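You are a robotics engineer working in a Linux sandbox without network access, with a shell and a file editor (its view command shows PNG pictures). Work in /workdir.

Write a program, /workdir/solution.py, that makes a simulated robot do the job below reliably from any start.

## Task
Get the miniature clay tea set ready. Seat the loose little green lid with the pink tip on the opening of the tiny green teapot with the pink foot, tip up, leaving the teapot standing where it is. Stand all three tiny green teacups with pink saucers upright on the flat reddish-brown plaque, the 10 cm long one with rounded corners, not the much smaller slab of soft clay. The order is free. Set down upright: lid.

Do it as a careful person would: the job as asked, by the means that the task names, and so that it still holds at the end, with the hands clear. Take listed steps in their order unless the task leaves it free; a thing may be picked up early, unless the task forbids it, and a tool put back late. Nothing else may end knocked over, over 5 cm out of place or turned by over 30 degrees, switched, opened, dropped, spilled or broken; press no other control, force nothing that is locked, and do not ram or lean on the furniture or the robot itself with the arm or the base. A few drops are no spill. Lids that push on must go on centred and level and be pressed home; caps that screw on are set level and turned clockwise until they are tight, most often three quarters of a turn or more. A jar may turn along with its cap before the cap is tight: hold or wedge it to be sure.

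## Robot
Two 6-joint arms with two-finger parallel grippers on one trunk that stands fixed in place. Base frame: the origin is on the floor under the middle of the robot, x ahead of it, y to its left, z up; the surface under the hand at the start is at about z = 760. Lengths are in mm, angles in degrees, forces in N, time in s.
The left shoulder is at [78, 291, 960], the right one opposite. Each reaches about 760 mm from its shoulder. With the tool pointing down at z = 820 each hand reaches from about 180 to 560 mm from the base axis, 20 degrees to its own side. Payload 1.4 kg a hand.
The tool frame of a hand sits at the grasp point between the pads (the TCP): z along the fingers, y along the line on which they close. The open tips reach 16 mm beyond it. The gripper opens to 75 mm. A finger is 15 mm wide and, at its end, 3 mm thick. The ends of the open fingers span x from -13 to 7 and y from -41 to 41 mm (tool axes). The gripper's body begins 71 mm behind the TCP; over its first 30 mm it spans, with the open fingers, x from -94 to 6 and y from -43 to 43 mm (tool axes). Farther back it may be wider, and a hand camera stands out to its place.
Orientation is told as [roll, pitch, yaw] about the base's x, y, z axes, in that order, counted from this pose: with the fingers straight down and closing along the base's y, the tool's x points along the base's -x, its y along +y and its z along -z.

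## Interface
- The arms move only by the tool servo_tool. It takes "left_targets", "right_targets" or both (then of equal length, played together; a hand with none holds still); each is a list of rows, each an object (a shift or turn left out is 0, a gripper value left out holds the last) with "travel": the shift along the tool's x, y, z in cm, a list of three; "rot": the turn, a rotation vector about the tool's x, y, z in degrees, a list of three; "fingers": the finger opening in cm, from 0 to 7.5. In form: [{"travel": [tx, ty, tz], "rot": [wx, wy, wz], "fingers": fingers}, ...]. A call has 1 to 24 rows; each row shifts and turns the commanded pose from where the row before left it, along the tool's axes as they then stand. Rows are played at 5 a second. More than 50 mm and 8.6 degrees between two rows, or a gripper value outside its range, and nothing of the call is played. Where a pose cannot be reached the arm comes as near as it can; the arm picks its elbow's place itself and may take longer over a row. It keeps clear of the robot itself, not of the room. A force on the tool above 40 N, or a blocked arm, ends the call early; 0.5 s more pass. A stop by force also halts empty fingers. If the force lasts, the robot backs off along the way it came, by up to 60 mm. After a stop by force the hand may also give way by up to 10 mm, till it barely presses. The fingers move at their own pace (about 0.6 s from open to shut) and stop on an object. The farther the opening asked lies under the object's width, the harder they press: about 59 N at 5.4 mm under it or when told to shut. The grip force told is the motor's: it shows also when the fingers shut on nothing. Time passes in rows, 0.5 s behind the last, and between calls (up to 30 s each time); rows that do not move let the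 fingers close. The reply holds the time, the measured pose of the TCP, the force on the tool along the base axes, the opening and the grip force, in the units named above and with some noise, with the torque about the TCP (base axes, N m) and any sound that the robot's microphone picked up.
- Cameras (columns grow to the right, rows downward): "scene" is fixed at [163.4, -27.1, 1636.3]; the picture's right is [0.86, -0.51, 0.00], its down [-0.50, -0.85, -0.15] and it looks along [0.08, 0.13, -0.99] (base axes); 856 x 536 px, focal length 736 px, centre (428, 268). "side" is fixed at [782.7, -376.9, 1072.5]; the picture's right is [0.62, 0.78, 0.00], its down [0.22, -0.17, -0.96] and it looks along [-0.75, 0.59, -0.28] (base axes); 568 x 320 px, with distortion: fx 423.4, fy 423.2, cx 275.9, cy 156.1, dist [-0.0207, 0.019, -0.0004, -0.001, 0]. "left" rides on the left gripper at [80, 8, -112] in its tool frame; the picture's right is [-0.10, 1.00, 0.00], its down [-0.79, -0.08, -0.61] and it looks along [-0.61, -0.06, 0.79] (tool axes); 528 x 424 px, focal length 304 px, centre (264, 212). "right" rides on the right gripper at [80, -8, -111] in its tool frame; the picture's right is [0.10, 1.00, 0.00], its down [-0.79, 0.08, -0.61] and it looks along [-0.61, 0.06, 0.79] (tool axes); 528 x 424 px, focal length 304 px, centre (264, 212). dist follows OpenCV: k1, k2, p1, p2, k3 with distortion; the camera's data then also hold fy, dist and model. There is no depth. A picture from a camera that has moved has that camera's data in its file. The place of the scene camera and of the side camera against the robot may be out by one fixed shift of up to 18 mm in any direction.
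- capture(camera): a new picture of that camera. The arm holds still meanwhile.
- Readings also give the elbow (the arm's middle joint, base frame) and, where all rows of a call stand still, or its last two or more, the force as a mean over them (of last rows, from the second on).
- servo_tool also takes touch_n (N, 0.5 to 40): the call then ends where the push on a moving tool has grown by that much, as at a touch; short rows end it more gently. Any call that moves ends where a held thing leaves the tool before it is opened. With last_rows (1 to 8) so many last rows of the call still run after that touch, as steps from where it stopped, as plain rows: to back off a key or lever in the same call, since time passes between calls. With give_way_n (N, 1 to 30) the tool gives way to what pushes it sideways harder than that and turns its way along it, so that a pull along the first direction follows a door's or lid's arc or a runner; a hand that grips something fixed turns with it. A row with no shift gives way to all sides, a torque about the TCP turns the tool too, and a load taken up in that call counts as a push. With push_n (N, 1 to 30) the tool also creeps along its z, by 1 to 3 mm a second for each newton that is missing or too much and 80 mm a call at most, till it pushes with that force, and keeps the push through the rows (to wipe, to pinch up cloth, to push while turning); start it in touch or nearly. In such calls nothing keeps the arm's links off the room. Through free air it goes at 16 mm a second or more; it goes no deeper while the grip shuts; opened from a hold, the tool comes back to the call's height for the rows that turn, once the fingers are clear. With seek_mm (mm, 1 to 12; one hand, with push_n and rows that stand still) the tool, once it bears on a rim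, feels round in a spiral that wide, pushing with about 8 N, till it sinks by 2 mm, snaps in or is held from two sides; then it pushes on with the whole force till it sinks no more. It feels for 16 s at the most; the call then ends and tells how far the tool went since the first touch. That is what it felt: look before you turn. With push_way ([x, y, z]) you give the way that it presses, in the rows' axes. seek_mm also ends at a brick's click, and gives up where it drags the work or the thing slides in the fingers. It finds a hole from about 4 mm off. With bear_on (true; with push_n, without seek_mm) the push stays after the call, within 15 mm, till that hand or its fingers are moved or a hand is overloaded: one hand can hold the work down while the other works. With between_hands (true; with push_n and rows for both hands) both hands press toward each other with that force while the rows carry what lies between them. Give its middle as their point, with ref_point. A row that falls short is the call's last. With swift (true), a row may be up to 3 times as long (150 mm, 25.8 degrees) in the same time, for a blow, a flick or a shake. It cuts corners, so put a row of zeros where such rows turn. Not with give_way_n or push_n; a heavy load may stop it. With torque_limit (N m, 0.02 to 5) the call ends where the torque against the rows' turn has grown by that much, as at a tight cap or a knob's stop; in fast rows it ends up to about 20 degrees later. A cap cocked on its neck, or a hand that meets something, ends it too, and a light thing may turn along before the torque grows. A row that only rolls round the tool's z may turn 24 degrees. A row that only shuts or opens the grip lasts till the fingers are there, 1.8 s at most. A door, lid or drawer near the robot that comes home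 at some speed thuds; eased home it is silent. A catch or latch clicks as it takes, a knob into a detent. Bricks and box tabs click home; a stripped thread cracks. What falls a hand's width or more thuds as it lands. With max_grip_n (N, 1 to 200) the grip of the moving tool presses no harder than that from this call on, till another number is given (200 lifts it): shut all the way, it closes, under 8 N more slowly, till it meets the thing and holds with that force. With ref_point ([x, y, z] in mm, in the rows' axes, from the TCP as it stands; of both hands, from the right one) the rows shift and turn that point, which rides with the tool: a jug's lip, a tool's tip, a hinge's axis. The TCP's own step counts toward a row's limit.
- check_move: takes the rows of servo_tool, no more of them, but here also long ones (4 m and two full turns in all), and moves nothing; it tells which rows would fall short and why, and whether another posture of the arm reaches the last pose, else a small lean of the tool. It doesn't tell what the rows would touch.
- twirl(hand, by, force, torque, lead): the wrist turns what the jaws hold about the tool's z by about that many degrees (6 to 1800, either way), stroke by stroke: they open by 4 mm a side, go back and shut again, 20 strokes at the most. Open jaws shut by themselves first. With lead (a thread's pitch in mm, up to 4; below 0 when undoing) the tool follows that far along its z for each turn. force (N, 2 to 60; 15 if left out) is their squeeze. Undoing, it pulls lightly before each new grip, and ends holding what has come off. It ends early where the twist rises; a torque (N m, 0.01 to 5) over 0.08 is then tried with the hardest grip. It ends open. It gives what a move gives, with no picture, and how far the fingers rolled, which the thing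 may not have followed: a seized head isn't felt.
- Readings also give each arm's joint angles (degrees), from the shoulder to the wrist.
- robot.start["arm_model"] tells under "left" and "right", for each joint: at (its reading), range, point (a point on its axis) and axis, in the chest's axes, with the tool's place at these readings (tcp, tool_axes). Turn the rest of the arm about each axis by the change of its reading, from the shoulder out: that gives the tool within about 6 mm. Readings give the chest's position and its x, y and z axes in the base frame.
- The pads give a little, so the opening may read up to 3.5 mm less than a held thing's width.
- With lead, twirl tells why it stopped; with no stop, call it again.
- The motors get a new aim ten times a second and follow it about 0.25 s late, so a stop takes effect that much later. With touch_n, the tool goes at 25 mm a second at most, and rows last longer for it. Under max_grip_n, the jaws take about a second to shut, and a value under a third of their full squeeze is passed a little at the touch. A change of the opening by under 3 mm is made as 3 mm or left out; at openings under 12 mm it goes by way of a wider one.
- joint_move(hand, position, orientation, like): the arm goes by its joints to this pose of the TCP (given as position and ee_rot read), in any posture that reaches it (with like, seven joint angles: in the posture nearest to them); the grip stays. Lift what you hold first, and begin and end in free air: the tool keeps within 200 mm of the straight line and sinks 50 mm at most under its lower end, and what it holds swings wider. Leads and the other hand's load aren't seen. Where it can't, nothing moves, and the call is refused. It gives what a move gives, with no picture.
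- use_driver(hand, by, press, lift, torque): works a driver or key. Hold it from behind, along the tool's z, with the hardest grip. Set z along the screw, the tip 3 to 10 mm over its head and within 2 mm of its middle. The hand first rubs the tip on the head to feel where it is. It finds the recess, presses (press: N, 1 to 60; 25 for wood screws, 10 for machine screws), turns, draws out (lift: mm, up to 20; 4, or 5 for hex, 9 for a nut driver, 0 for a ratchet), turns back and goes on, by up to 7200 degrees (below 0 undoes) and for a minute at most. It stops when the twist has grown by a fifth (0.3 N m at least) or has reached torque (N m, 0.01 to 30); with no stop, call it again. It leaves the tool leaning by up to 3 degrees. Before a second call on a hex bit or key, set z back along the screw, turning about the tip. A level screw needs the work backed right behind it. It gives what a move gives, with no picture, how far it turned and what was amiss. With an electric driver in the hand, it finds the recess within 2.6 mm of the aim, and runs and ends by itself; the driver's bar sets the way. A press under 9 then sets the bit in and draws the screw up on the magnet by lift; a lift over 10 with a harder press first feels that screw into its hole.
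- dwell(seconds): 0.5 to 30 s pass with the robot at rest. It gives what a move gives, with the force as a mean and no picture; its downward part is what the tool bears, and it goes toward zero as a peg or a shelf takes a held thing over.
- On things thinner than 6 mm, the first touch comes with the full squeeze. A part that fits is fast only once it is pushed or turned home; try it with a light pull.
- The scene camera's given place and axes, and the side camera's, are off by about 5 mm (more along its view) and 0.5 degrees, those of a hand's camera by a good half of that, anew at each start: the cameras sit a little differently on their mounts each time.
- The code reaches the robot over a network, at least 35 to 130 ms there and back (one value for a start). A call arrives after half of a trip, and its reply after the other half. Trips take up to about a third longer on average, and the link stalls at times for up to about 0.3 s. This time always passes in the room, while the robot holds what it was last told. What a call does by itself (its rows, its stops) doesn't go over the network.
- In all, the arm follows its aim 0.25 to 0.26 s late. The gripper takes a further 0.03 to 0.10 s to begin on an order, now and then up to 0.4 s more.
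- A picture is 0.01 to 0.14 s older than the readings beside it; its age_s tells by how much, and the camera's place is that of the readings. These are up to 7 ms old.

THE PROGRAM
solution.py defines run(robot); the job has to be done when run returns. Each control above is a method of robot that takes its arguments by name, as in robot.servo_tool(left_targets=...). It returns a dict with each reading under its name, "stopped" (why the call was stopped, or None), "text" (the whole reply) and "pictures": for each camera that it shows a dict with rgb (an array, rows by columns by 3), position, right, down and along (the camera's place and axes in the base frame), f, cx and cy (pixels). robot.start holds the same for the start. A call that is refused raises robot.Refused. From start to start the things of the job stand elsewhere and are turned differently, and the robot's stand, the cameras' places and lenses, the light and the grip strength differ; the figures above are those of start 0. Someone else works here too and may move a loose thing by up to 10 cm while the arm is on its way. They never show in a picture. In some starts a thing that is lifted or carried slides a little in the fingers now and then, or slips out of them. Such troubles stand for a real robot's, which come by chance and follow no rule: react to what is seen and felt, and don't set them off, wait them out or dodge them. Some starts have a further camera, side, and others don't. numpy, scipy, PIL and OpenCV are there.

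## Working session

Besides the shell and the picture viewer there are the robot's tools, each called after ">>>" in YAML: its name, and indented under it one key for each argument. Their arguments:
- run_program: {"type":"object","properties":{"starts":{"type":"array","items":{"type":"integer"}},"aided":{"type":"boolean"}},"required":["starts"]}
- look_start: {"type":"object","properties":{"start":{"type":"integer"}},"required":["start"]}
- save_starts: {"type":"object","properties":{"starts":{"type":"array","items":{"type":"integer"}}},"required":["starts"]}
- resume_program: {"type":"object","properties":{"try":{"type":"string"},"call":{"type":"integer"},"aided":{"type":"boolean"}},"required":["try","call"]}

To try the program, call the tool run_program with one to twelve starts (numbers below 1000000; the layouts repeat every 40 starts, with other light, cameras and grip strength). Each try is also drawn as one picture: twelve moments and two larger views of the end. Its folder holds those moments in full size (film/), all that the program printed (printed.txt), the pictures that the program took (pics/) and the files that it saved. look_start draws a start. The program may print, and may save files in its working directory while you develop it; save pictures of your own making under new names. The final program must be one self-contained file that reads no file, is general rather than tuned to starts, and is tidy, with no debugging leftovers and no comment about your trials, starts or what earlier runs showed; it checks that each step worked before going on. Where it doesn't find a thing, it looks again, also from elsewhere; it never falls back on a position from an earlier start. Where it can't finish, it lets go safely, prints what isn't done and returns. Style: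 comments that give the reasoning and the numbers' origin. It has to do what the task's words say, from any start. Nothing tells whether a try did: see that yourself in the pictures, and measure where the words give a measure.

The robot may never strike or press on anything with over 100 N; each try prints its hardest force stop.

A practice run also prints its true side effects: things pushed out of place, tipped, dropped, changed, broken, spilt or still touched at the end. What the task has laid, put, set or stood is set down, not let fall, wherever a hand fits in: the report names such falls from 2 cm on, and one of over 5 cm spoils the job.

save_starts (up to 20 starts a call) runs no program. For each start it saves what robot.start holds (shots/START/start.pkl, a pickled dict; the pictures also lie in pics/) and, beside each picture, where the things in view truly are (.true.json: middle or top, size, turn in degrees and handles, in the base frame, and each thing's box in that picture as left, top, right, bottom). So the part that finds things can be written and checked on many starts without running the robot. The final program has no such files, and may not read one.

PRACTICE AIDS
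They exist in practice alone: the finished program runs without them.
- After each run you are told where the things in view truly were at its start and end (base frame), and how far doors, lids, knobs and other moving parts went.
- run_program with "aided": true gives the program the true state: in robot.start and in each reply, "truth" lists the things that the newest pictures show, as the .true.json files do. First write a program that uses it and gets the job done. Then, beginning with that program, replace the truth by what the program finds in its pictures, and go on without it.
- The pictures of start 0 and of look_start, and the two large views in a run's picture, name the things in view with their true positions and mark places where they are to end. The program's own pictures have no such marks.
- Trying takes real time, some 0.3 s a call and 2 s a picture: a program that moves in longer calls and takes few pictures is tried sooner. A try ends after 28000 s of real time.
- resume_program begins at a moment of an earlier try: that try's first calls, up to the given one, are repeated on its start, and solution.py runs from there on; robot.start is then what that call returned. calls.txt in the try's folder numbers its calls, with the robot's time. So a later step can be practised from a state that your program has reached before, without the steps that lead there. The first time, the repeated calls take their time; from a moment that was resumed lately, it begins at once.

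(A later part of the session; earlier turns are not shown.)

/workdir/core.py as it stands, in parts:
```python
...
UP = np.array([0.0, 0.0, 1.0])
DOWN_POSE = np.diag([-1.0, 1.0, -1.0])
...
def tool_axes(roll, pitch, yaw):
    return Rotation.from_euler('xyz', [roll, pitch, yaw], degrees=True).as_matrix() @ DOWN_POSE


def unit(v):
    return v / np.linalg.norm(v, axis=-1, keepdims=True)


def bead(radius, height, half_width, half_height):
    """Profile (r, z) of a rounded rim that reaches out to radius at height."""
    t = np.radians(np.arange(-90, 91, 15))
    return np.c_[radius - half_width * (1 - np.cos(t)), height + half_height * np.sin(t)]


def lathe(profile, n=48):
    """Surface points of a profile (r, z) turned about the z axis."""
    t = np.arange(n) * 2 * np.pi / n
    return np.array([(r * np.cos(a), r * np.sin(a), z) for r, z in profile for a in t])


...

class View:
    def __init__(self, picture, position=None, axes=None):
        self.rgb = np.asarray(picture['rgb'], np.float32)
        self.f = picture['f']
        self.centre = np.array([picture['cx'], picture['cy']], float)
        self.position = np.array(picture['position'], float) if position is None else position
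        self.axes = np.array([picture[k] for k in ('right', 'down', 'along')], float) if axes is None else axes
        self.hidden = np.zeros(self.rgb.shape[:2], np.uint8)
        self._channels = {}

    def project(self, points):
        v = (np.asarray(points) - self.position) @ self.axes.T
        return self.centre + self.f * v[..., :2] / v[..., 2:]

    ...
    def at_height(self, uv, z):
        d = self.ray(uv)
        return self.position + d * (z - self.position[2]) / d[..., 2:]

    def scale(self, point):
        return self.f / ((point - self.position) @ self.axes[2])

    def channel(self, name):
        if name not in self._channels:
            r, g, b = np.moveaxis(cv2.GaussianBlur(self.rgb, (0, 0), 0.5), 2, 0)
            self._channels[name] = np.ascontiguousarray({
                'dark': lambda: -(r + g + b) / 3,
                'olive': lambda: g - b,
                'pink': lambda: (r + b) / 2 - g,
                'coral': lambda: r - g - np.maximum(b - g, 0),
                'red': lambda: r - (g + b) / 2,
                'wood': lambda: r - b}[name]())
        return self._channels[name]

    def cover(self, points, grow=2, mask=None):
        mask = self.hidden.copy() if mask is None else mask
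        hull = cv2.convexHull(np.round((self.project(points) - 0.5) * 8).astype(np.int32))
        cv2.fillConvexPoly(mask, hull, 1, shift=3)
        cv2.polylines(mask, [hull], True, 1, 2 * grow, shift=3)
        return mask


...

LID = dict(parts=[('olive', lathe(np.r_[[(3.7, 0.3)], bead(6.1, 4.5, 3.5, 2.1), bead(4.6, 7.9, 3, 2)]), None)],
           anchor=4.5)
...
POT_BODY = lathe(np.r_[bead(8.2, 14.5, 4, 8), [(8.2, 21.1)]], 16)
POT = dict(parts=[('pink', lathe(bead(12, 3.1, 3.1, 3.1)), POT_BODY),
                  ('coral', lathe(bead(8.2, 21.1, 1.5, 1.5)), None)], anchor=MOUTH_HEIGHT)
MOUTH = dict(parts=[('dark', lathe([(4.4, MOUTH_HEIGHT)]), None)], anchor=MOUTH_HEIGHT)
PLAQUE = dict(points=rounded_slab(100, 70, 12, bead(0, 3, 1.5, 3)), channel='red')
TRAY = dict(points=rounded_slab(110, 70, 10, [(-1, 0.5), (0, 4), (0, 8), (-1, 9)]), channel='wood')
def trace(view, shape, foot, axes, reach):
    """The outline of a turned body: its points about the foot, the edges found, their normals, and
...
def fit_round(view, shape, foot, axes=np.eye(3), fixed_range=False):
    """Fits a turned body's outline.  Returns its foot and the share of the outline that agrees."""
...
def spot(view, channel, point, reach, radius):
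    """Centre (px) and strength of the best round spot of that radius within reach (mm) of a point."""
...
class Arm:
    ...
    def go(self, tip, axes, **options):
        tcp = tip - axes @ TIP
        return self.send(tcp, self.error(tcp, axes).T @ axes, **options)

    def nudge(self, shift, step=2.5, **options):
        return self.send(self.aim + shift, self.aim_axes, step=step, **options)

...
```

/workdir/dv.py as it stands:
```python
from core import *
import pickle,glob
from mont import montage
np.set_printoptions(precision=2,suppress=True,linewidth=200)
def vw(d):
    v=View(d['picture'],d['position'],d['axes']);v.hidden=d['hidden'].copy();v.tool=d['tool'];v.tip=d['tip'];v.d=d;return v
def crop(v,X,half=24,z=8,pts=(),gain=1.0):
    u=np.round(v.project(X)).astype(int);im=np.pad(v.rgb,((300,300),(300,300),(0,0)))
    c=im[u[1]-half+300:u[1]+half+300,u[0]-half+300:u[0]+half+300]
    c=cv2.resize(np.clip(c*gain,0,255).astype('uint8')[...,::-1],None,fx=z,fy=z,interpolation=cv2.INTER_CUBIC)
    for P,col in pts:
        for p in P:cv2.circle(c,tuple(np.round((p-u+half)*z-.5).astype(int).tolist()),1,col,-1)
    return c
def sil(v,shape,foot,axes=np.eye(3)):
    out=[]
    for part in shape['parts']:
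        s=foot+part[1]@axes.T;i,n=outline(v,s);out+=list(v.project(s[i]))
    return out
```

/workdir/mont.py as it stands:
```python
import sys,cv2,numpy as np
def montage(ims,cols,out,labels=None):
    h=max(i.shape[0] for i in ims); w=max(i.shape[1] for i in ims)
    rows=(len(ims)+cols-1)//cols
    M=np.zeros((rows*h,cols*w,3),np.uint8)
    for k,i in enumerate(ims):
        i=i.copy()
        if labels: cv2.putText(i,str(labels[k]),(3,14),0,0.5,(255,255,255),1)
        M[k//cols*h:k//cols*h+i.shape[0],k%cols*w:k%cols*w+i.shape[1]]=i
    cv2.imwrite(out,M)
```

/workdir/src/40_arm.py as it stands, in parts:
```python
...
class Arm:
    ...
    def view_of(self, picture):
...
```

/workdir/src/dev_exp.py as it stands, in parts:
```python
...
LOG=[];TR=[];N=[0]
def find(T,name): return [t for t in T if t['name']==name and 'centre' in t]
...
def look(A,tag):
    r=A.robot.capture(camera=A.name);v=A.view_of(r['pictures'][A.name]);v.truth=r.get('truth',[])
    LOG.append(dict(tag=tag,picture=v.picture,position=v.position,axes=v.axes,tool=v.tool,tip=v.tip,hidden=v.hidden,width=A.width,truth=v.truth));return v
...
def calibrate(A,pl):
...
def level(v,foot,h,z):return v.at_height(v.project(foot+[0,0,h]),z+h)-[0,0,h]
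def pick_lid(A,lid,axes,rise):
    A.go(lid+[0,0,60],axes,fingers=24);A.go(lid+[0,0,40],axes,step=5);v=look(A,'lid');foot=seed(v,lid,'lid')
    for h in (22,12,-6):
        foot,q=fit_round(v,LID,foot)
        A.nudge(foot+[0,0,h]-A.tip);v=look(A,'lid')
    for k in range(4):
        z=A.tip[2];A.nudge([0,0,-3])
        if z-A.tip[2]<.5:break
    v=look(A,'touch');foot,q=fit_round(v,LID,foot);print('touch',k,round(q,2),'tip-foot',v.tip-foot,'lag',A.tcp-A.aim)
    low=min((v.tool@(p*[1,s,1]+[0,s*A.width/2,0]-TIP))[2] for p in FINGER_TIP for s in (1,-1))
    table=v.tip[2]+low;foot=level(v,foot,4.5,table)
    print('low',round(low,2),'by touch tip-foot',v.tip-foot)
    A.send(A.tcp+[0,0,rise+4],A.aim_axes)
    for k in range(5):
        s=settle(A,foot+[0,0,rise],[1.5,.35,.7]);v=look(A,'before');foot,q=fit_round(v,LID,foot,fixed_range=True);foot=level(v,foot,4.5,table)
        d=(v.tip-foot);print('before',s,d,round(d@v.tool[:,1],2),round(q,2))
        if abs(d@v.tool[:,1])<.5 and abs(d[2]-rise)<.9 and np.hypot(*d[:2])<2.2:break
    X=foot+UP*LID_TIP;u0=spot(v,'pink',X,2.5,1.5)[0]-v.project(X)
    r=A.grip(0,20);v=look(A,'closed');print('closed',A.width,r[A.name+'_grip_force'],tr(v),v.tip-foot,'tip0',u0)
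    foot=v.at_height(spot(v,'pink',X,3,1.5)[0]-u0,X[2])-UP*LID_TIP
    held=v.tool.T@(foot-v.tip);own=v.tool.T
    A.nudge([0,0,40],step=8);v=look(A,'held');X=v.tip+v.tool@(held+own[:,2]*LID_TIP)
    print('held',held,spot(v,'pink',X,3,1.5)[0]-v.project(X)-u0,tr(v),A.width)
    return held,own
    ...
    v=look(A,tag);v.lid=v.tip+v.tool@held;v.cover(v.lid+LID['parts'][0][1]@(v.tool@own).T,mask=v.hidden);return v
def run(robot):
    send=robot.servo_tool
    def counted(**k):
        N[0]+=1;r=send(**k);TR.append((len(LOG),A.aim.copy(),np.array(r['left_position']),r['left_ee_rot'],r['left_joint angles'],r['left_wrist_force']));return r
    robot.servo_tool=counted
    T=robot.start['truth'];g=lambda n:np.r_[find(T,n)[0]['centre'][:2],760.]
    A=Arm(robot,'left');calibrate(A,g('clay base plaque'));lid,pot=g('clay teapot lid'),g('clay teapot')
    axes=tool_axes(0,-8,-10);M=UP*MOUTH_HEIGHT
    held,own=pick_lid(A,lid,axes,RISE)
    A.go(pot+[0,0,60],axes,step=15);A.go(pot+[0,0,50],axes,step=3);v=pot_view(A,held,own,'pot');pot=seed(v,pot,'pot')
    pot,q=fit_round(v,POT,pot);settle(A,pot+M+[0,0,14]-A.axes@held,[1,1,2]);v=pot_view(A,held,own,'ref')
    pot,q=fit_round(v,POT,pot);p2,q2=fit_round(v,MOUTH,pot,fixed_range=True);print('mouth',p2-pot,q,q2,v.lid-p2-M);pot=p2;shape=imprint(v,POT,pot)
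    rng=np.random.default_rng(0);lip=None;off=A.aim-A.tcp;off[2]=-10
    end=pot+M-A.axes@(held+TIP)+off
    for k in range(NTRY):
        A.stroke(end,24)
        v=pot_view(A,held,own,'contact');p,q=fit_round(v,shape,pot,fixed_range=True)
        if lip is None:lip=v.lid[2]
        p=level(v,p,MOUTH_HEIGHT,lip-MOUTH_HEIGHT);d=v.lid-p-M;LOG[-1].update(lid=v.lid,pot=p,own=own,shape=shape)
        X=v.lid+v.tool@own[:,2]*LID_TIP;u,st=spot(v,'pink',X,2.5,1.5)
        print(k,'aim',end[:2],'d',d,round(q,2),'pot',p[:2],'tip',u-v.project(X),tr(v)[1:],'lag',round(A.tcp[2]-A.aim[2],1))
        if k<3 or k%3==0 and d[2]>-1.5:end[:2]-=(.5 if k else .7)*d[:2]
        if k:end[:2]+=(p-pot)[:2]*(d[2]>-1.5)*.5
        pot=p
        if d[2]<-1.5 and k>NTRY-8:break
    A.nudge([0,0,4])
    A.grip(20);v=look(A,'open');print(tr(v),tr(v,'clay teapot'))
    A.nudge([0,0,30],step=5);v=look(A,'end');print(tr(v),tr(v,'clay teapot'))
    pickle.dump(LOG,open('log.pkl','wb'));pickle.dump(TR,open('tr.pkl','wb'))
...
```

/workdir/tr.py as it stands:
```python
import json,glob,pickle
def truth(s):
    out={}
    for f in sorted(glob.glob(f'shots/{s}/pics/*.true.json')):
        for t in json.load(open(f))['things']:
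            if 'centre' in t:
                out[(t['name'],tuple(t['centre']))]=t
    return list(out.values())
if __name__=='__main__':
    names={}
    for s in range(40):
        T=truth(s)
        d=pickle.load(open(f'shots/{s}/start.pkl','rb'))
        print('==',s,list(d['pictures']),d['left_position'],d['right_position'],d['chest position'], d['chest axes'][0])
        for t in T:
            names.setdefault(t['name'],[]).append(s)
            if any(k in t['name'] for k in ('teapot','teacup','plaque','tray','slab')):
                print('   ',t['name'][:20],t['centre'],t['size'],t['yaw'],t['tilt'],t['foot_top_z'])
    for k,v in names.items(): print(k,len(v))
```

View /workdir/v/a.png

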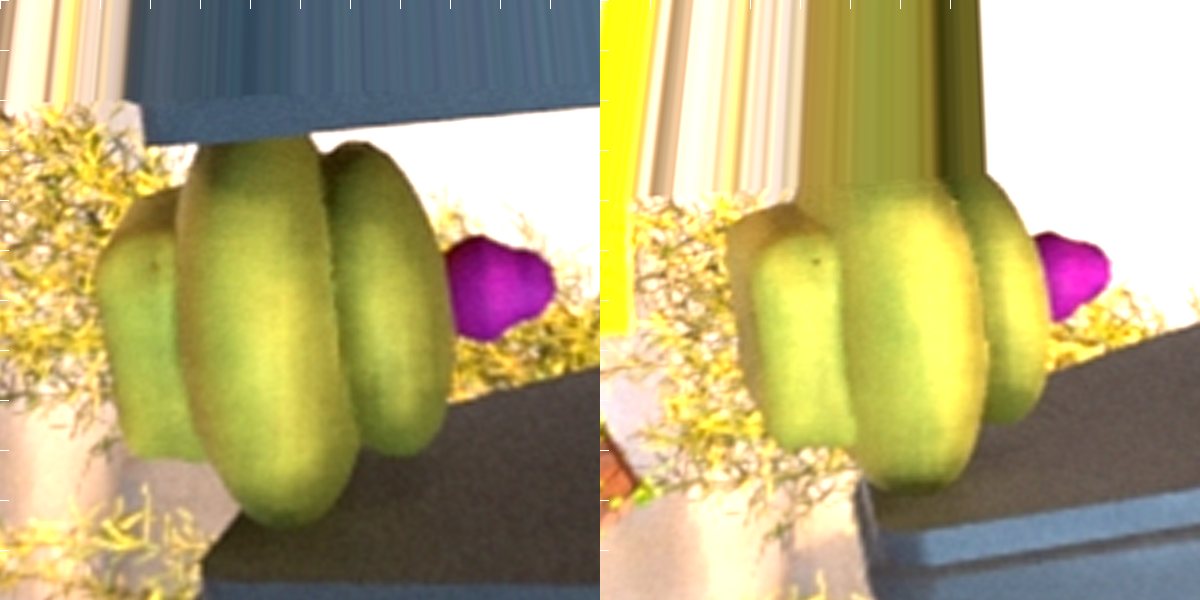

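```bash
cd /workdir && cat > an21.py <<'E'
from dv import *
from scipy.optimize import minimize
Ls=[pickle.load(open(glob.glob(f'runs/{run}*/log.pkl')[0],'rb')) for run in ('011','012','013')]
D=[]
for L in Ls:
    cs=[d for d in L if d['tag']=='contact'];pot=cs[0]['pot']
    for d in L:
        if d['tag'] in('pot','ref'):
            v=vw(d);p,q=fit_round(v,POT,pot);D.append((v,v.at_height(v.project(p+UP*21.7),pot[2]+21.7)-UP*21.7))
def mk(x):return dict(parts=[('pink',lathe(bead(x[0],x[1],2.5,2.5)),POT_BODY),('coral',lathe(bead(x[2],x[3],1.3,1.3)),None),('dark',lathe([(x[4],21.7)]),None)],anchor=21.7)
x=np.array([11.8,3.8,8.0,21.3,4.0])
for it in range(4):
    sh=mk(x);A=[];b=[]
    for k,(v,p) in enumerate(D):
        p,q=fit_round(v,sh,p,fixed_range=True);marks,_=trace(v,sh,p,np.eye(3),1.5)
        for j,(P,E,Nn) in enumerate(marks):
            u=v.project(p+P);g=lambda d:((v.project(p+P+d*.01)-u)*Nn).sum(1)*100
            a=np.zeros((len(P),5+2*len(D)));a[:,2*j]=g(unit(P*[1,1,0]))
            if j<2:a[:,2*j+1]=g(UP)
            a[:,5+2*k]=g(np.eye(3)[0]);a[:,6+2*k]=g(np.eye(3)[1]);A.append(a);b.append(((E-u)*Nn).sum(1))
    A,b=np.concatenate(A),np.concatenate(b);r=least_squares(lambda y:A@y-b,np.zeros(A.shape[1]),loss='cauchy',f_scale=.4);x=x+r.x[:5];print(x,np.median(abs(r.fun)))
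sh=mk(x)
for v,p in D:
    p2,q=fit_round(v,sh,p);p3,q3=fit_round(v,dict(sh,parts=sh['parts'][:2]),p);print((p2-p)[2],q,(p3-p)[2],q3)
print('lid')
for plug,sk in((3.5,0),(3.4,.1),(3.4,.2)):
  sh=dict(parts=[('olive',lathe(np.r_[bead(plug,.6,.6,.6),bead(5.95-sk,4.6,2.8,2.15-sk),bead(4.55-sk,7.9,2.5,1.75-sk)]),None)],anchor=4.6)
  for L in Ls[1:]:
    t=[d for d in L if d['tag']=='touch'][0];table=t['tip'][2]-.82;o=[]
    for d in L:
        if d['tag'] in('lid','touch','before'):
            v=vw(d);u=spot(v,'pink',np.array([357.,261,table+11]),7,1.5)[0];f=v.at_height(u,table+11)-UP*11
            p,q=fit_round(v,sh,f);p1,q1=fit_round(v,sh,f,fixed_range=True);p1=v.at_height(v.project(p1+UP*4.6),table+4.6)-UP*4.6
            o.append([p[2]-table,q,q1,*(f-p1)[:2]])
    print(plug,sk,np.mean(o,0),np.std(o,0))
E
python an21.py
```

```text
[11.77  3.66  8.03 21.67  4.02] 0.15747752900302525
[11.77  3.62  8.03 21.66  4.03] 0.15743900338022598
[11.77  3.63  8.03 21.66  4.02] 0.15952728310926012
[11.77  3.63  8.03 21.66  4.02] 0.15933752434193926
-0.10099239631858836 0.9069767441860465 -0.07292388111193304 0.8395061728395061
0.10654600425425542 0.9830508474576272 -0.06033966370989674 0.9571428571428572
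-0.3898322602869939 0.875968992248062 -0.39268629388402587 0.8641975308641975
-0.33475336711751424 0.936 -0.6535593999051343 0.881578947368421
-0.20399383715800923 0.921875 0.04714929495162323 0.875
-0.03610096460920431 0.9338842975206612 -0.1907850649915872 0.9166666666666666
lid
3.5 0 [-1.97  0.83  0.79 -0.28  0.24] [0.94 0.1  0.12 0.1  0.07]
3.5 0 [-1.91  0.83  0.79 -0.15  0.34] [0.66 0.09 0.12 0.1  0.03]
3.4 0.1 [ 0.18  0.82  0.82 -0.17  0.21] [1.08 0.11 0.12 0.12 0.08]
3.4 0.1 [ 0.3   0.81  0.82 -0.04  0.31] [0.86 0.1  0.09 0.12 0.04]
3.4 0.2 [ 2.4   0.82  0.81 -0.12  0.2 ] [1.26 0.12 0.08 0.13 0.08]
3.4 0.2 [2.49 0.78 0.8  0.   0.29] [1.11 0.13 0.09 0.14 0.05]
```

```bash
cd /workdir && python - <<'E'
s=open('src/20_fit.py').read()
a=s.index('LID = dict');b=s.index('PLAQUE = dict')
s=s[:a]+'''LID = dict(parts=[('olive', lathe(np.r_[bead(3.4, 0.6, 0.6, 0.6), bead(5.85, 4.6, 2.8, 2.05), bead(4.45, 7.9, 2.5, 1.65)]), None)],
           anchor=4.6)
LID_TIP = 11.0
MOUTH_HEIGHT = 21.7
POT_BODY = lathe(np.r_[bead(8.2, 14.5, 4, 8), [(8.2, 21.1)]], 16)
POT = dict(parts=[('pink', lathe(bead(11.77, 3.6, 2.5, 2.5)), POT_BODY),
                  ('coral', lathe(bead(8.03, MOUTH_HEIGHT, 1.3, 1.3)), None)], anchor=MOUTH_HEIGHT)
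MOUTH = dict(parts=[('dark', lathe([(4.02, MOUTH_HEIGHT)]), None)], anchor=MOUTH_HEIGHT)
'''+s[b:]
open('src/20_fit.py','w').write(s)
E
cat src/10_vision.py src/20_fit.py src/40_arm.py > core.py; ls runs; python - <<'E'
import pickle
for s in (3,7,16):
    P=pickle.load(open(f'/workdir/runs/006_start{s}/pics.pkl','rb'));print(type(P),len(P));
    x=P[0] if isinstance(P,list) else P
    print(type(x), x.keys() if isinstance(x,dict) else [type(i) for i in x]); print([ (p.get('tag') if isinstance(p,dict) else p[0]) for p in P] if isinstance(P,list) else '')
E
```

```text
003_start1
004_start12
005_start3
006_start16
006_start3
006_start7
007_start17
008_start17
009_start17
010_start17
011_start17
012_start17
013_start17
<class 'dict'> 4
<class 'dict'> dict_keys(['pics', 'pot', 'lid', 'am'])

<class 'dict'> 4
<class 'dict'> dict_keys(['pics', 'pot', 'lid', 'am'])

<class 'dict'> 4
<class 'dict'> dict_keys(['pics', 'pot', 'lid', 'am'])
```

```bash
cd /workdir && cat >> dv.py <<'E'
def start_views(s):
    from tr import truth
    st=pickle.load(open(f'shots/{s}/start.pkl','rb'));import json
    for cam in ('left','right','scene'):
        v=View(st['pictures'][cam]);v.things=json.load(open(glob.glob(f'shots/{s}/pics/*{cam}.true.json')[0]))['things'];v.cam=cam;v.start=st;yield v
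E
cat > an22.py <<'E'
from dv import *
out=[]
for s in range(40):
    for v in start_views(s):
        if v.cam=='scene':continue
        for t in v.things:
            if 'teacup' in t['name'] and 'centre' in t:
                b=[t[k] for k in t if 'box' in k][0];u=np.array([b[0]+b[2],b[1]+b[3]])/2
                if 20<u[1]<165 and 30<u[0]<500:out.append((v.scale(np.array(t['centre'])),s,v,u,t))
out.sort(key=lambda o:-o[0]);ims=[];lab=[];seen={}
for sc,s,v,u,t in out:
    if seen.get(s,0)>=2:continue
    seen[s]=seen.get(s,0)+1
    ims.append(crop(v,v.at_height(u,770),16,7));lab.append(f"{s} {sc:.2f} {t['size'][2]}")
    if len(ims)==21:break
montage(ims,7,'v/a.png',lab)
E
python an22.py
```

```text
Traceback (most recent call last):
  File "/workdir/an22.py", line 8, in <module>
    b=[t[k] for k in t if 'box' in k][0];u=np.array([b[0]+b[2],b[1]+b[3]])/2
      ~~~~~~~~~~~~~~~~~~~~~~~~~~~~~~~^^^
IndexError: list index out of range
```

View /workdir/v/a.png

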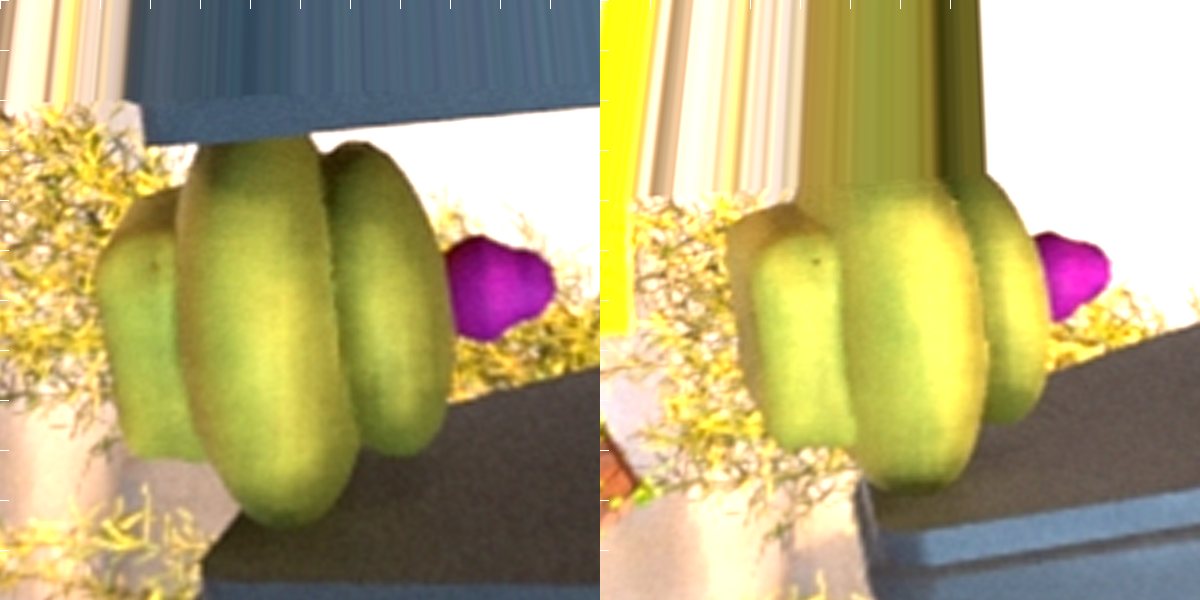

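```bash
cd /workdir && python -c "
import json;print(json.load(open('shots/0/pics/000_left.true.json'))['things'][:2])" && python - <<'E'
s=open('/workdir/src/dev_exp.py').read()
s=s[:s.index('def pick_lid')]+'''
def run(robot):
    T=robot.start['truth'];L,R=Arm(robot,'left'),Arm(robot,'right')
    def park(A):A.go(np.array([330,(1 if A is L else -1)*360,960.]),tool_axes(0,0,0))
    park(R)
    for A,y in((L,200),(R,-70)):
        for x in (280,400,500):
            A.go(np.array([x,y,910.]),tool_axes(0,0 if x<450 else -5,0),rest=1);v=look(A,'survey');T=T+v.truth
        calibrate(A,np.r_[find(T,'clay base plaque')[0]['centre'][:2],760.])
        if A is L:A.go(A.tip+[0,0,60],A.axes);park(L)
    cups=sorted({tuple(t['centre'][:2]+t['foot_top_z'][:1]) for t in find(T,'clay teacup with pressed-on saucer')})
    for c,yaw in zip(cups,(0,25,45)):
        for h in (55,35,20):
            R.go(np.array(c)+[0,0,h],tool_axes(0,-12,yaw),fingers=30,step=12,rest=1);look(R,'cup');LOG[-1]['cup']=c
        R.nudge([0,0,40],step=20)
    pickle.dump(LOG,open('log.pkl','wb'))
'''
open('/workdir/src/dev_cups.py','w').write(s)
E
cat core.py src/dev_cups.py > solution.py
```

```text
[{'name': 'clay teapot lid', 'centre': [258.0, 226.0, 766.0], 'size': [12.0, 12.0, 13.0], 'yaw': 67.0, 'tilt': 0, 'foot_top_z': [760.0, 773.0], 'box': [332, 14, 346, 30]}, {'name': 'clay teapot', 'centre': [381.0, 160.0, 771.0], 'size': [34.0, 24.0, 23.0], 'yaw': -77.0, 'tilt': 0, 'foot_top_z': [760.0, 783.0], 'box': [252, 136, 281, 160]}]
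```

>>> run_program:
  starts: [0,25]
  aided: true

```text
start 0: the program ran to its end; ended at 44 s after 44 calls; force stops 0; side effects: none; picture: runs/014_start0/film.png
truly, at the start (base frame, mm): clay teapot lid middle [258.0, 226.0, 766.0], turned 67.0 degrees; clay teapot middle [381.0, 160.0, 771.0], turned -77.0 degrees; clay teacup with pressed-on saucer middle [420.0, -43.0, 770.0], turned 47.0 degrees; clay base plaque top [280.0, 50.0, 766.0], turned -90.0 degrees; clay teacup with pressed-on saucer middle [415.0, -86.0, 769.0], turned -128.0 degrees; clay teacup with pressed-on saucer middle [368.0, -68.0, 765.0], turned 169.0 degrees; small wooden tray middle [415.0, -85.0, 764.0], turned -90.0 degrees; clay plate middle [407.0, -218.0, 769.0], turned -90.0 degrees; clay cooking stove middle [443.0, -212.0, 774.0], turned -82.0 degrees; clay plate middle [407.0, -252.0, 769.0], turned -90.0 degrees; clay griddle middle [447.0, -260.0, 770.0], turned -110.0 degrees; clay water well middle [507.0, -217.0, 793.0], turned -80.0 degrees; clay flatbread middle [409.0, -290.0, 769.0], turned -90.0 degrees; clay base plaque middle [280.0, 50.0, 763.0], turned -90.0 degrees; clay tree middle [513.0, -278.0, 803.0], turned -60.0 degrees; clay water pitcher middle [453.0, -302.0, 776.0], turned -90.0 degrees
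truly, at the end (base frame, mm): clay teapot lid middle [258.0, 226.0, 766.0], turned 67.0 degrees; clay teapot middle [381.0, 160.0, 771.0], turned -77.0 degrees; clay teacup with pressed-on saucer middle [420.0, -43.0, 770.0], turned 47.0 degrees; clay base plaque top [280.0, 50.0, 766.0], turned -90.0 degrees; clay teacup with pressed-on saucer middle [415.0, -86.0, 769.0], turned -128.0 degrees; clay teacup with pressed-on saucer middle [368.0, -68.0, 765.0], turned 169.0 degrees; small wooden tray middle [415.0, -85.0, 764.0], turned -90.0 degrees; orange clay figurine middle [412.0, 67.0, 779.0], turned -90.0 degrees; clay base plaque middle [280.0, 50.0, 763.0], turned -90.0 degrees; clay ox middle [439.0, 73.0, 787.0], turned -90.0 degrees; clay watermelon middle [484.0, 52.0, 804.0], turned -90.0 degrees; clay watermelon half middle [480.0, 64.0, 800.0], turned -90.0 degrees; clay watermelon half middle [483.0, 74.0, 800.0], turned -90.0 degrees; clay fruit cart middle [496.0, 61.0, 780.0], turned -90.0 degrees; clay strawberry middle [498.0, 71.0, 801.0], turned -90.0 degrees; clay apple middle [505.0, 63.0, 802.0], turned -90.0 degrees
truly, parts that move: clay house door turns from 0 (shut) to 100 (open) degrees: 38 at the start, 38 to 38 on the way, 38 at the end
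lean [ 2.38 -3.11  0.  ] 1.0
lean [-1.32  0.21  0.  ] 1.0

start 25: the program ran to its end; ended at 45 s after 44 calls; force stops 0; side effects: none; picture: runs/014_start25/film.png
truly, at the start (base frame, mm): clay teapot lid middle [375.0, 281.0, 766.0], turned -137.0 degrees; clay teapot middle [571.0, 226.0, 771.0], turned 33.0 degrees; clay teacup with pressed-on saucer middle [494.0, -122.0, 770.0], turned 115.0 degrees; clay base plaque top [380.0, 50.0, 766.0], turned -90.0 degrees; clay teacup with pressed-on saucer middle [515.0, -86.0, 769.0], turned -128.0 degrees; clay teacup with pressed-on saucer middle [500.0, -46.0, 769.0], turned 166.0 degrees; clay base plaque middle [380.0, 50.0, 763.0], turned -90.0 degrees; orange clay figurine middle [512.0, 67.0, 779.0], turned -90.0 degrees; clay ox middle [539.0, 73.0, 787.0], turned -90.0 degrees; blue clay figurine middle [635.0, 234.0, 782.0], turned -90.0 degrees; clay watermelon half middle [583.0, 74.0, 800.0], turned -90.0 degrees; clay doll middle [644.0, 217.0, 784.0], turned -90.0 degrees; clay strawberry middle [598.0, 71.0, 801.0], turned -90.0 degrees; clay watermelon middle [584.0, 52.0, 804.0], turned -90.0 degrees; clay fruit cart middle [596.0, 61.0, 780.0], turned -90.0 degrees; pink clay figurine middle [662.0, 300.0, 783.0], turned -90.0 degrees
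truly, at the end (base frame, mm): clay teapot lid middle [375.0, 281.0, 766.0], turned -137.0 degrees; clay teapot middle [571.0, 226.0, 771.0], turned 33.0 degrees; clay teacup with pressed-on saucer middle [494.0, -122.0, 770.0], turned 115.0 degrees; clay base plaque top [380.0, 50.0, 766.0], turned -90.0 degrees; clay teacup with pressed-on saucer middle [515.0, -86.0, 769.0], turned -128.0 degrees; clay teacup with pressed-on saucer middle [500.0, -46.0, 769.0], turned 166.0 degrees; small wooden tray middle [515.0, -85.0, 764.0], turned -90.0 degrees; clay plate middle [507.0, -218.0, 769.0], turned -90.0 degrees; clay cooking stove middle [543.0, -212.0, 774.0], turned -82.0 degrees; orange clay figurine middle [512.0, 67.0, 779.0], turned -90.0 degrees; clay base plaque middle [380.0, 50.0, 763.0], turned -90.0 degrees; clay plate middle [507.0, -252.0, 769.0], turned -90.0 degrees; clay ox middle [539.0, 73.0, 787.0], turned -90.0 degrees; clay watermelon middle [584.0, 52.0, 804.0], turned -90.0 degrees; clay griddle middle [547.0, -260.0, 770.0], turned -110.0 degrees; clay water well middle [607.0, -217.0, 793.0], turned -80.0 degrees
truly, parts that move: banding wheel plate turns from 0 (shut) to 360 (open) degrees: -0 at the start, -0 to -0 on the way, -0 at the end; clay house door turns from 0 (shut) to 100 (open) degrees: 38 at the start, 38 to 38 on the way, 38 at the end
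lean [3.29 0.39 0.  ] 0.8235294117647058
lean [-1.74  0.37  0.  ] 0.9117647058823529
```

```bash
cd /workdir && cat > an23.py <<'E'
from dv import *
ims=[];lab=[];sv=[]
for f in sorted(glob.glob('runs/014*/log.pkl')):
    L=pickle.load(open(f,'rb'))
    for d in L:
        v=vw(d)
        if d['tag']=='cup':ims.append(crop(v,np.array(d['cup'])+[0,0,5],26,5));lab.append(str([t['size'] for t in d['truth'] if t.get('centre',[0,0])[:2]==list(d['cup'][:2])]))
        if d['tag']=='survey' and len(sv)<6:sv.append(v.rgb.astype('uint8')[:330,:,::-1])
montage(ims,6,'v/a.png',lab);montage(sv,3,'v/b.png')
E
python an23.py
```

```text
(no output)
```

View /workdir/v/a.png

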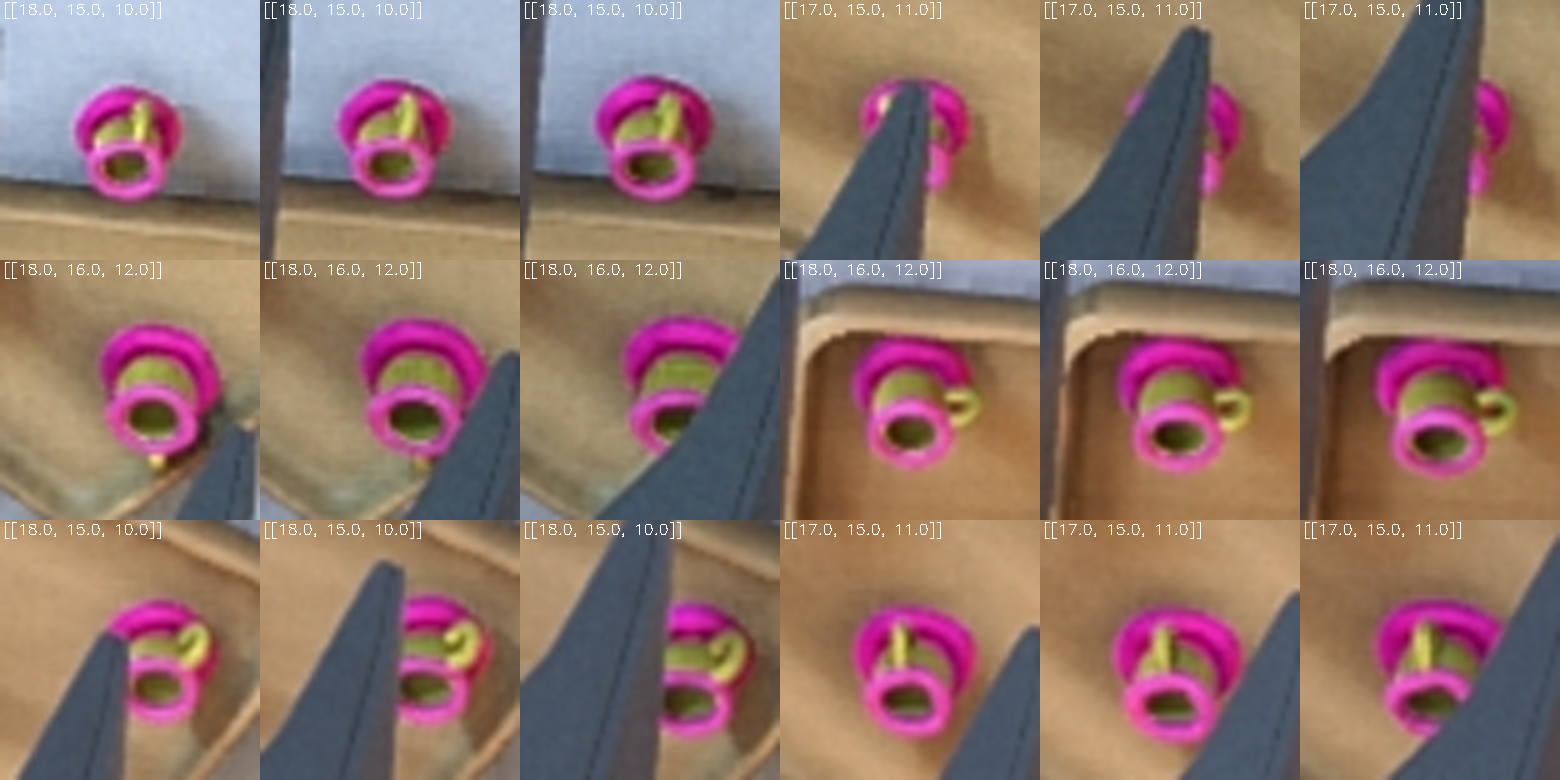

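View /workdir/v/b.png

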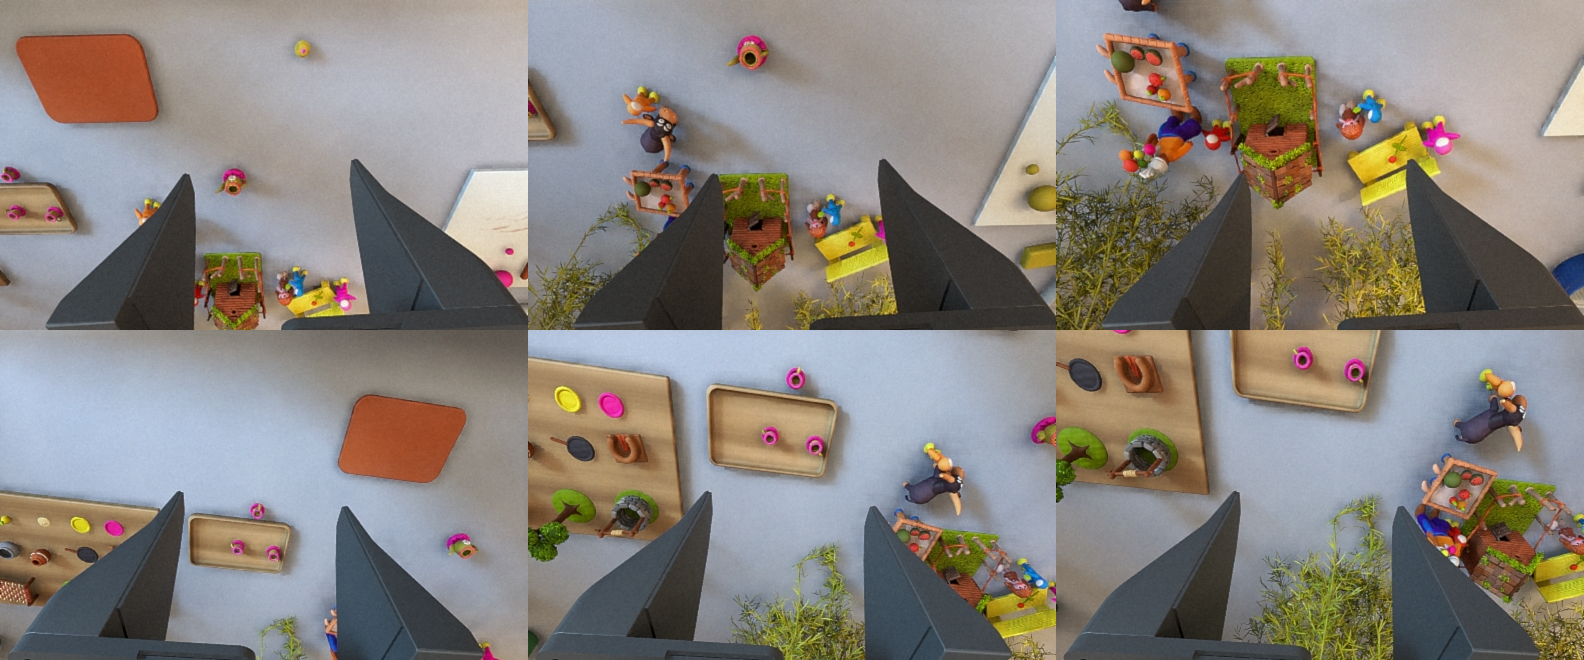

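```bash
cd /workdir && cat > an24.py <<'E'
from dv import *
for f in sorted(glob.glob('runs/014*/log.pkl')):
    L=pickle.load(open(f,'rb'))
    for d in L:
        print(d['tag'],d['tip']-d.get('cup',0),Rotation.from_matrix(d['tool']@DOWN_POSE).as_euler('xyz',degrees=True),round(d['width'],1)) if d['tag']!='cup' or d['tip'][2]-d['cup'][2]<30 else 0
E
python an24.py
```

```text
survey [279.76 200.45 909.21] [0.   0.6  0.13] 75.0
survey [398.74 198.53 911.39] [-0.22 -0.15  0.1 ] 75.0
survey [499.07 196.97 915.3 ] [-0.38 -5.31 -0.05] 75.0
plaque [309.3   52.52 866.38] [ 0.61  0.43 -0.17] 75.0
plaque [307.9   49.81 833.76] [ 0.26 -0.07  0.05] 75.0
survey [276.78 -71.37 911.42] [0.34 0.49 0.25] 75.0
survey [398.73 -68.03 914.31] [ 0.63 -0.26 -0.07] 75.0
survey [452.6  -67.16 915.47] [ 0.74 -3.04 -0.31] 75.0
plaque [261.38  49.77 874.3 ] [-0.55  2.29  0.38] 75.0
plaque [260.16  51.73 841.45] [0.37 1.28 0.21] 75.0
cup [-50.76   2.24  28.22] [  0.8  -10.89  24.6 ] 30.6
cup [-50.63   1.07  29.63] [  1.37 -11.15  44.18] 30.6
survey [280.27 201.89 909.57] [ 0.16  0.23 -0.12] 75.0
survey [398.11 200.59 911.44] [ 0.02 -0.45  0.11] 75.0
survey [499.23 197.41 913.  ] [-0.35 -5.41  0.36] 75.0
plaque [410.28  51.97 874.41] [-0.25 -0.41 -0.21] 75.0
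plaque [410.52  48.77 836.15] [-0.08 -0.5   0.05] 75.0
survey [277.52 -73.33 908.67] [0.03 0.13 0.17] 75.0
survey [399.04 -68.75 911.57] [ 0.29 -0.5   0.02] 75.0
survey [454.26 -66.34 911.79] [ 0.61 -3.32 -0.05] 75.0
plaque [365.96  48.63 875.65] [0.05 1.26 0.1 ] 75.0
plaque [360.09  49.39 825.07] [-0.8   2.45 -0.12] 75.0
cup [-46.17   1.95  25.04] [  0.61 -10.77  -0.  ] 29.9
cup [-43.44  -0.51  26.85] [  0.71 -11.01  24.41] 29.9
cup [-45.12   2.1   24.89] [  1.02 -11.31  44.86] 29.9
```

```bash
cd /workdir && python - <<'E'
s=open('src/10_vision.py').read()
a=s.index('class View:');b=s.index('    def project(')
s=s[:a]+'''COLOURS = {
    'dark': lambda r, g, b: -(r + g + b) / 3,
    'olive': lambda r, g, b: g - b,
    'pink': lambda r, g, b: (r + b) / 2 - g,
    'not pink': lambda r, g, b: g - (r + b) / 2,
    'coral': lambda r, g, b: r - g - np.maximum(b - g, 0),
    'red': lambda r, g, b: r - (g + b) / 2,
    'is pink': lambda r, g, b: ((np.minimum(r, 2 * b) - g) / (np.maximum(r, b) + 15)).clip(0, 1),
    'is olive': lambda r, g, b: ((g - b - np.maximum(r - g, 0)) / (np.maximum(r, g) + 15)).clip(0, 1),
    'is red': lambda r, g, b: ((r - g - abs(g - b)) / (r + 15)).clip(0, 1),
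}


class View:
    def __init__(self, picture, position=None, axes=None):
        rgb = np.asarray(picture['rgb'], np.float32)
        some = rgb[::4, ::4].reshape(-1, 3)
        top = some.max(1)
        greyness = some.min(1) / (top + 1) * (top >= 0.9 * np.median(top))
        self.rgb = rgb * 150 / np.median(some[greyness >= min(0.68, np.percentile(greyness, 90))], axis=0)
        self.f = picture['f']
        self.centre = np.array([picture['cx'], picture['cy']], float)
        self.position = np.array(picture['position'], float) if position is None else position
        self.axes = np.array([picture[k] for k in ('right', 'down', 'along')], float) if axes is None else axes
        self.hidden = np.zeros(self.rgb.shape[:2], np.uint8)
        self._channels = {}

'''+s[b:]
a=s.index('    def channel(');b=s.index('    def cover(')
s=s[:a]+'''    def channel(self, name):
        if name not in self._channels:
            r, g, b = np.moveaxis(cv2.GaussianBlur(self.rgb, (0, 0), 0.5), 2, 0)
            self._channels[name] = np.ascontiguousarray(COLOURS[name](r, g, b))
        return self._channels[name]

    def from_above(self, image, centre, half):
        """The image laid on the level plane through centre: 1 px a mm, x along the columns."""
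        corners = np.array([(0, 0), (1, 0), (1, 1), (0, 1)]) * 20.0
        uv = self.project(centre + np.c_[corners, np.zeros(4)]) - 0.5
        warp = cv2.getPerspectiveTransform(np.float32(corners + half), np.float32(uv))
        return cv2.warpPerspective(image, warp, (2 * half + 1,) * 2, flags=cv2.INTER_LINEAR | cv2.WARP_INVERSE_MAP)

'''+s[b:]
open('src/10_vision.py','w').write(s)
E
cat > src/30_find.py <<'E'


CUES = {
    'lid': (('is olive', 6, 2, 4.5, 0.1, 0.4), ('tip', 11, 0, 1.5, 0.0, 0.2), ('is olive', 4, 9.5, 12, 0.3, 0.1)),
    'pot': (('is pink', 4, 9, 11, 0.1, 0.3), ('is red', 22, 5.7, 7.5, 0.1, 0.3), ('is olive', 21, 0, 4.5, 0.0, 0.2),
            ('is pink', 4, 15, 18, 0.3, 0.1)),
    'cup': (('is pink', 10, 3.5, 5, 0.2, 0.4), ('is pink', 2, 5.5, 7, 0.15, 0.35), ('is pink', 10, 0, 1.5, 0.5, 0.3),
            ('is pink', 5, 13, 15, 0.25, 0.1)),
}


def cue_maps(view, kind, centre, half):
    r = np.hypot(*np.mgrid[-19:20, -19:20])
    maps = []
    for channel, height, inner, outer, _, _ in CUES[kind]:
        ring = np.float32((r >= inner) & (r <= outer))
        above = view.from_above(view.channel(channel), centre + height * UP, half)
        maps.append(cv2.filter2D(above, -1, ring / ring.sum()))
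    return np.array(maps)


def detect(view, kind, centre, half):
    """Feet of all upright things of a kind within half (mm) of centre, with scores, best first."""
    maps = cue_maps(view, kind, centre, half + 20)
    none, full = np.array([cue[4:] for cue in CUES[kind]]).T[..., None, None]
    marks = (maps - none) / (full - none)
    score = np.float32(marks.clip(0, 1).prod(0) * (1 + 0.1 * marks.mean(0)))
    peaks = (score == cv2.dilate(score, np.ones((15, 15), np.uint8))) & (score > 0.3)
    found = [(score[j, i], centre + [i - half - 20, j - half - 20, 0], maps[:, j, i]) for j, i in np.argwhere(peaks)]
    return sorted(found, key=lambda item: -item[0])
E
sed -i "s/    'is red': lambda/    'tip': lambda r, g, b: ((r - g + np.minimum(b - g, 0) \/ 2) \/ (r + 15)).clip(0, 1),\n    'is red': lambda/" src/10_vision.py
cat src/10_vision.py src/20_fit.py src/30_find.py src/40_arm.py > core.py
cat > an25.py <<'E'
from dv import *
import sys,time
from tr import truth
NAMES={'lid':'clay teapot lid','pot':'clay teapot','cup':'clay teacup with pressed-on saucer'}
class R:pass
good={k:[] for k in NAMES};bad={k:[] for k in NAMES};miss={k:[] for k in NAMES}
for s in [int(f.split('/')[1]) for f in sorted(glob.glob('shots/*/start.pkl'))]:
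    for v in start_views(s):
        if v.cam=='scene':continue
        r=R();r.start=v.start;A=Arm(r,v.cam);w=A.view_of(v.start['pictures'][v.cam]);hid=cv2.dilate(w.hidden,np.ones((35,35),'uint8'))
        c=v.at_height(np.array([264.,150]),760)
        for k,n in NAMES.items():
            F=detect(v,k,c,260);B=[t['box'] for t in v.things if t['name']==n and 'box' in t];hit=set()
            for sc,p,m in F:
                u=v.project(p+[0,0,6]);j=[i for i,b in enumerate(B) if b[0]-2<u[0]<b[2]+2 and b[1]-2<u[1]<b[3]+2]
                if v.scale(p)<.75:continue
                if j:hit.add(j[0]);good[k].append((sc,m,s,v,p))
                else:bad[k].append((sc,m,s,v,p))
            for i,b in enumerate(B):
                u=np.array([b[0]+b[2],b[1]+b[3]])/2;p=v.at_height(u,766)
                if i not in hit and 12<u[0]<516 and 12<u[1]<300 and not hid[int(u[1]),int(u[0])] and v.scale(p)>.76 and abs(p-c)[:2].max()<260:miss[k].append((0,0,s,v,p-[0,0,6]))
ims=[];lab=[]
for k in NAMES:
    g=np.array([np.r_[x[0],x[1]] for x in good[k]]);print(k,len(g),'miss',len(miss[k]),'bad',len(bad[k]));print(np.percentile(g,[0,5,50,95,100],axis=0))
    bad[k].sort(key=lambda x:-x[0]);good[k].sort(key=lambda x:x[0])
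    for x in bad[k][:5]:print('  bad',round(x[0],2),x[1],x[2])
    for tag,l in(('bad',bad[k][:5]),('miss',miss[k][:3]),('low',good[k][:2])):
        for x in l:ims.append(crop(x[3],x[4]+[0,0,6],19,4));lab.append(f'{k} {tag} {x[2]} {x[0]:.2f}')
montage(ims,10,'v/a.png',lab)
E
python an25.py
```

```text
lid 42 miss 1 bad 86
[[ 0.3   0.19  0.16 -0.  ]
 [ 0.35  0.21  0.18  0.  ]
 [ 0.65  0.28  0.24  0.  ]
 [ 1.11  0.4   0.36  0.02]
 [ 1.14  0.42  0.38  0.08]]
  bad 1.13 [0.46 0.28 0.02] 15
  bad 1.09 [0.39 0.21 0.05] 9
  bad 1.05 [0.38 0.2  0.  ] 39
  bad 1.04 [0.4  0.19 0.  ] 9
  bad 1.01 [0.37 0.21 0.05] 3
pot 22 miss 3 bad 0
[[0.3  0.19 0.19 0.07 0.04]
 [0.34 0.22 0.19 0.11 0.04]
 [0.56 0.42 0.24 0.18 0.07]
 [0.98 0.49 0.3  0.27 0.11]
 [1.08 0.5  0.32 0.28 0.12]]
cup 78 miss 25 bad 40
[[0.31 0.31 0.26 0.03 0.04]
 [0.34 0.4  0.31 0.11 0.1 ]
 [0.55 0.47 0.51 0.28 0.16]
 [1.13 0.53 0.58 0.36 0.2 ]
 [1.18 0.58 0.6  0.41 0.21]]
  bad 1.14 [0.43 0.4  0.08 0.07] 32
  bad 1.14 [0.42 0.44 0.14 0.07] 28
  bad 1.14 [0.4  0.47 0.15 0.09] 13
  bad 1.13 [0.41 0.51 0.23 0.08] 3
  bad 1.13 [0.42 0.5  0.26 0.08] 25
```

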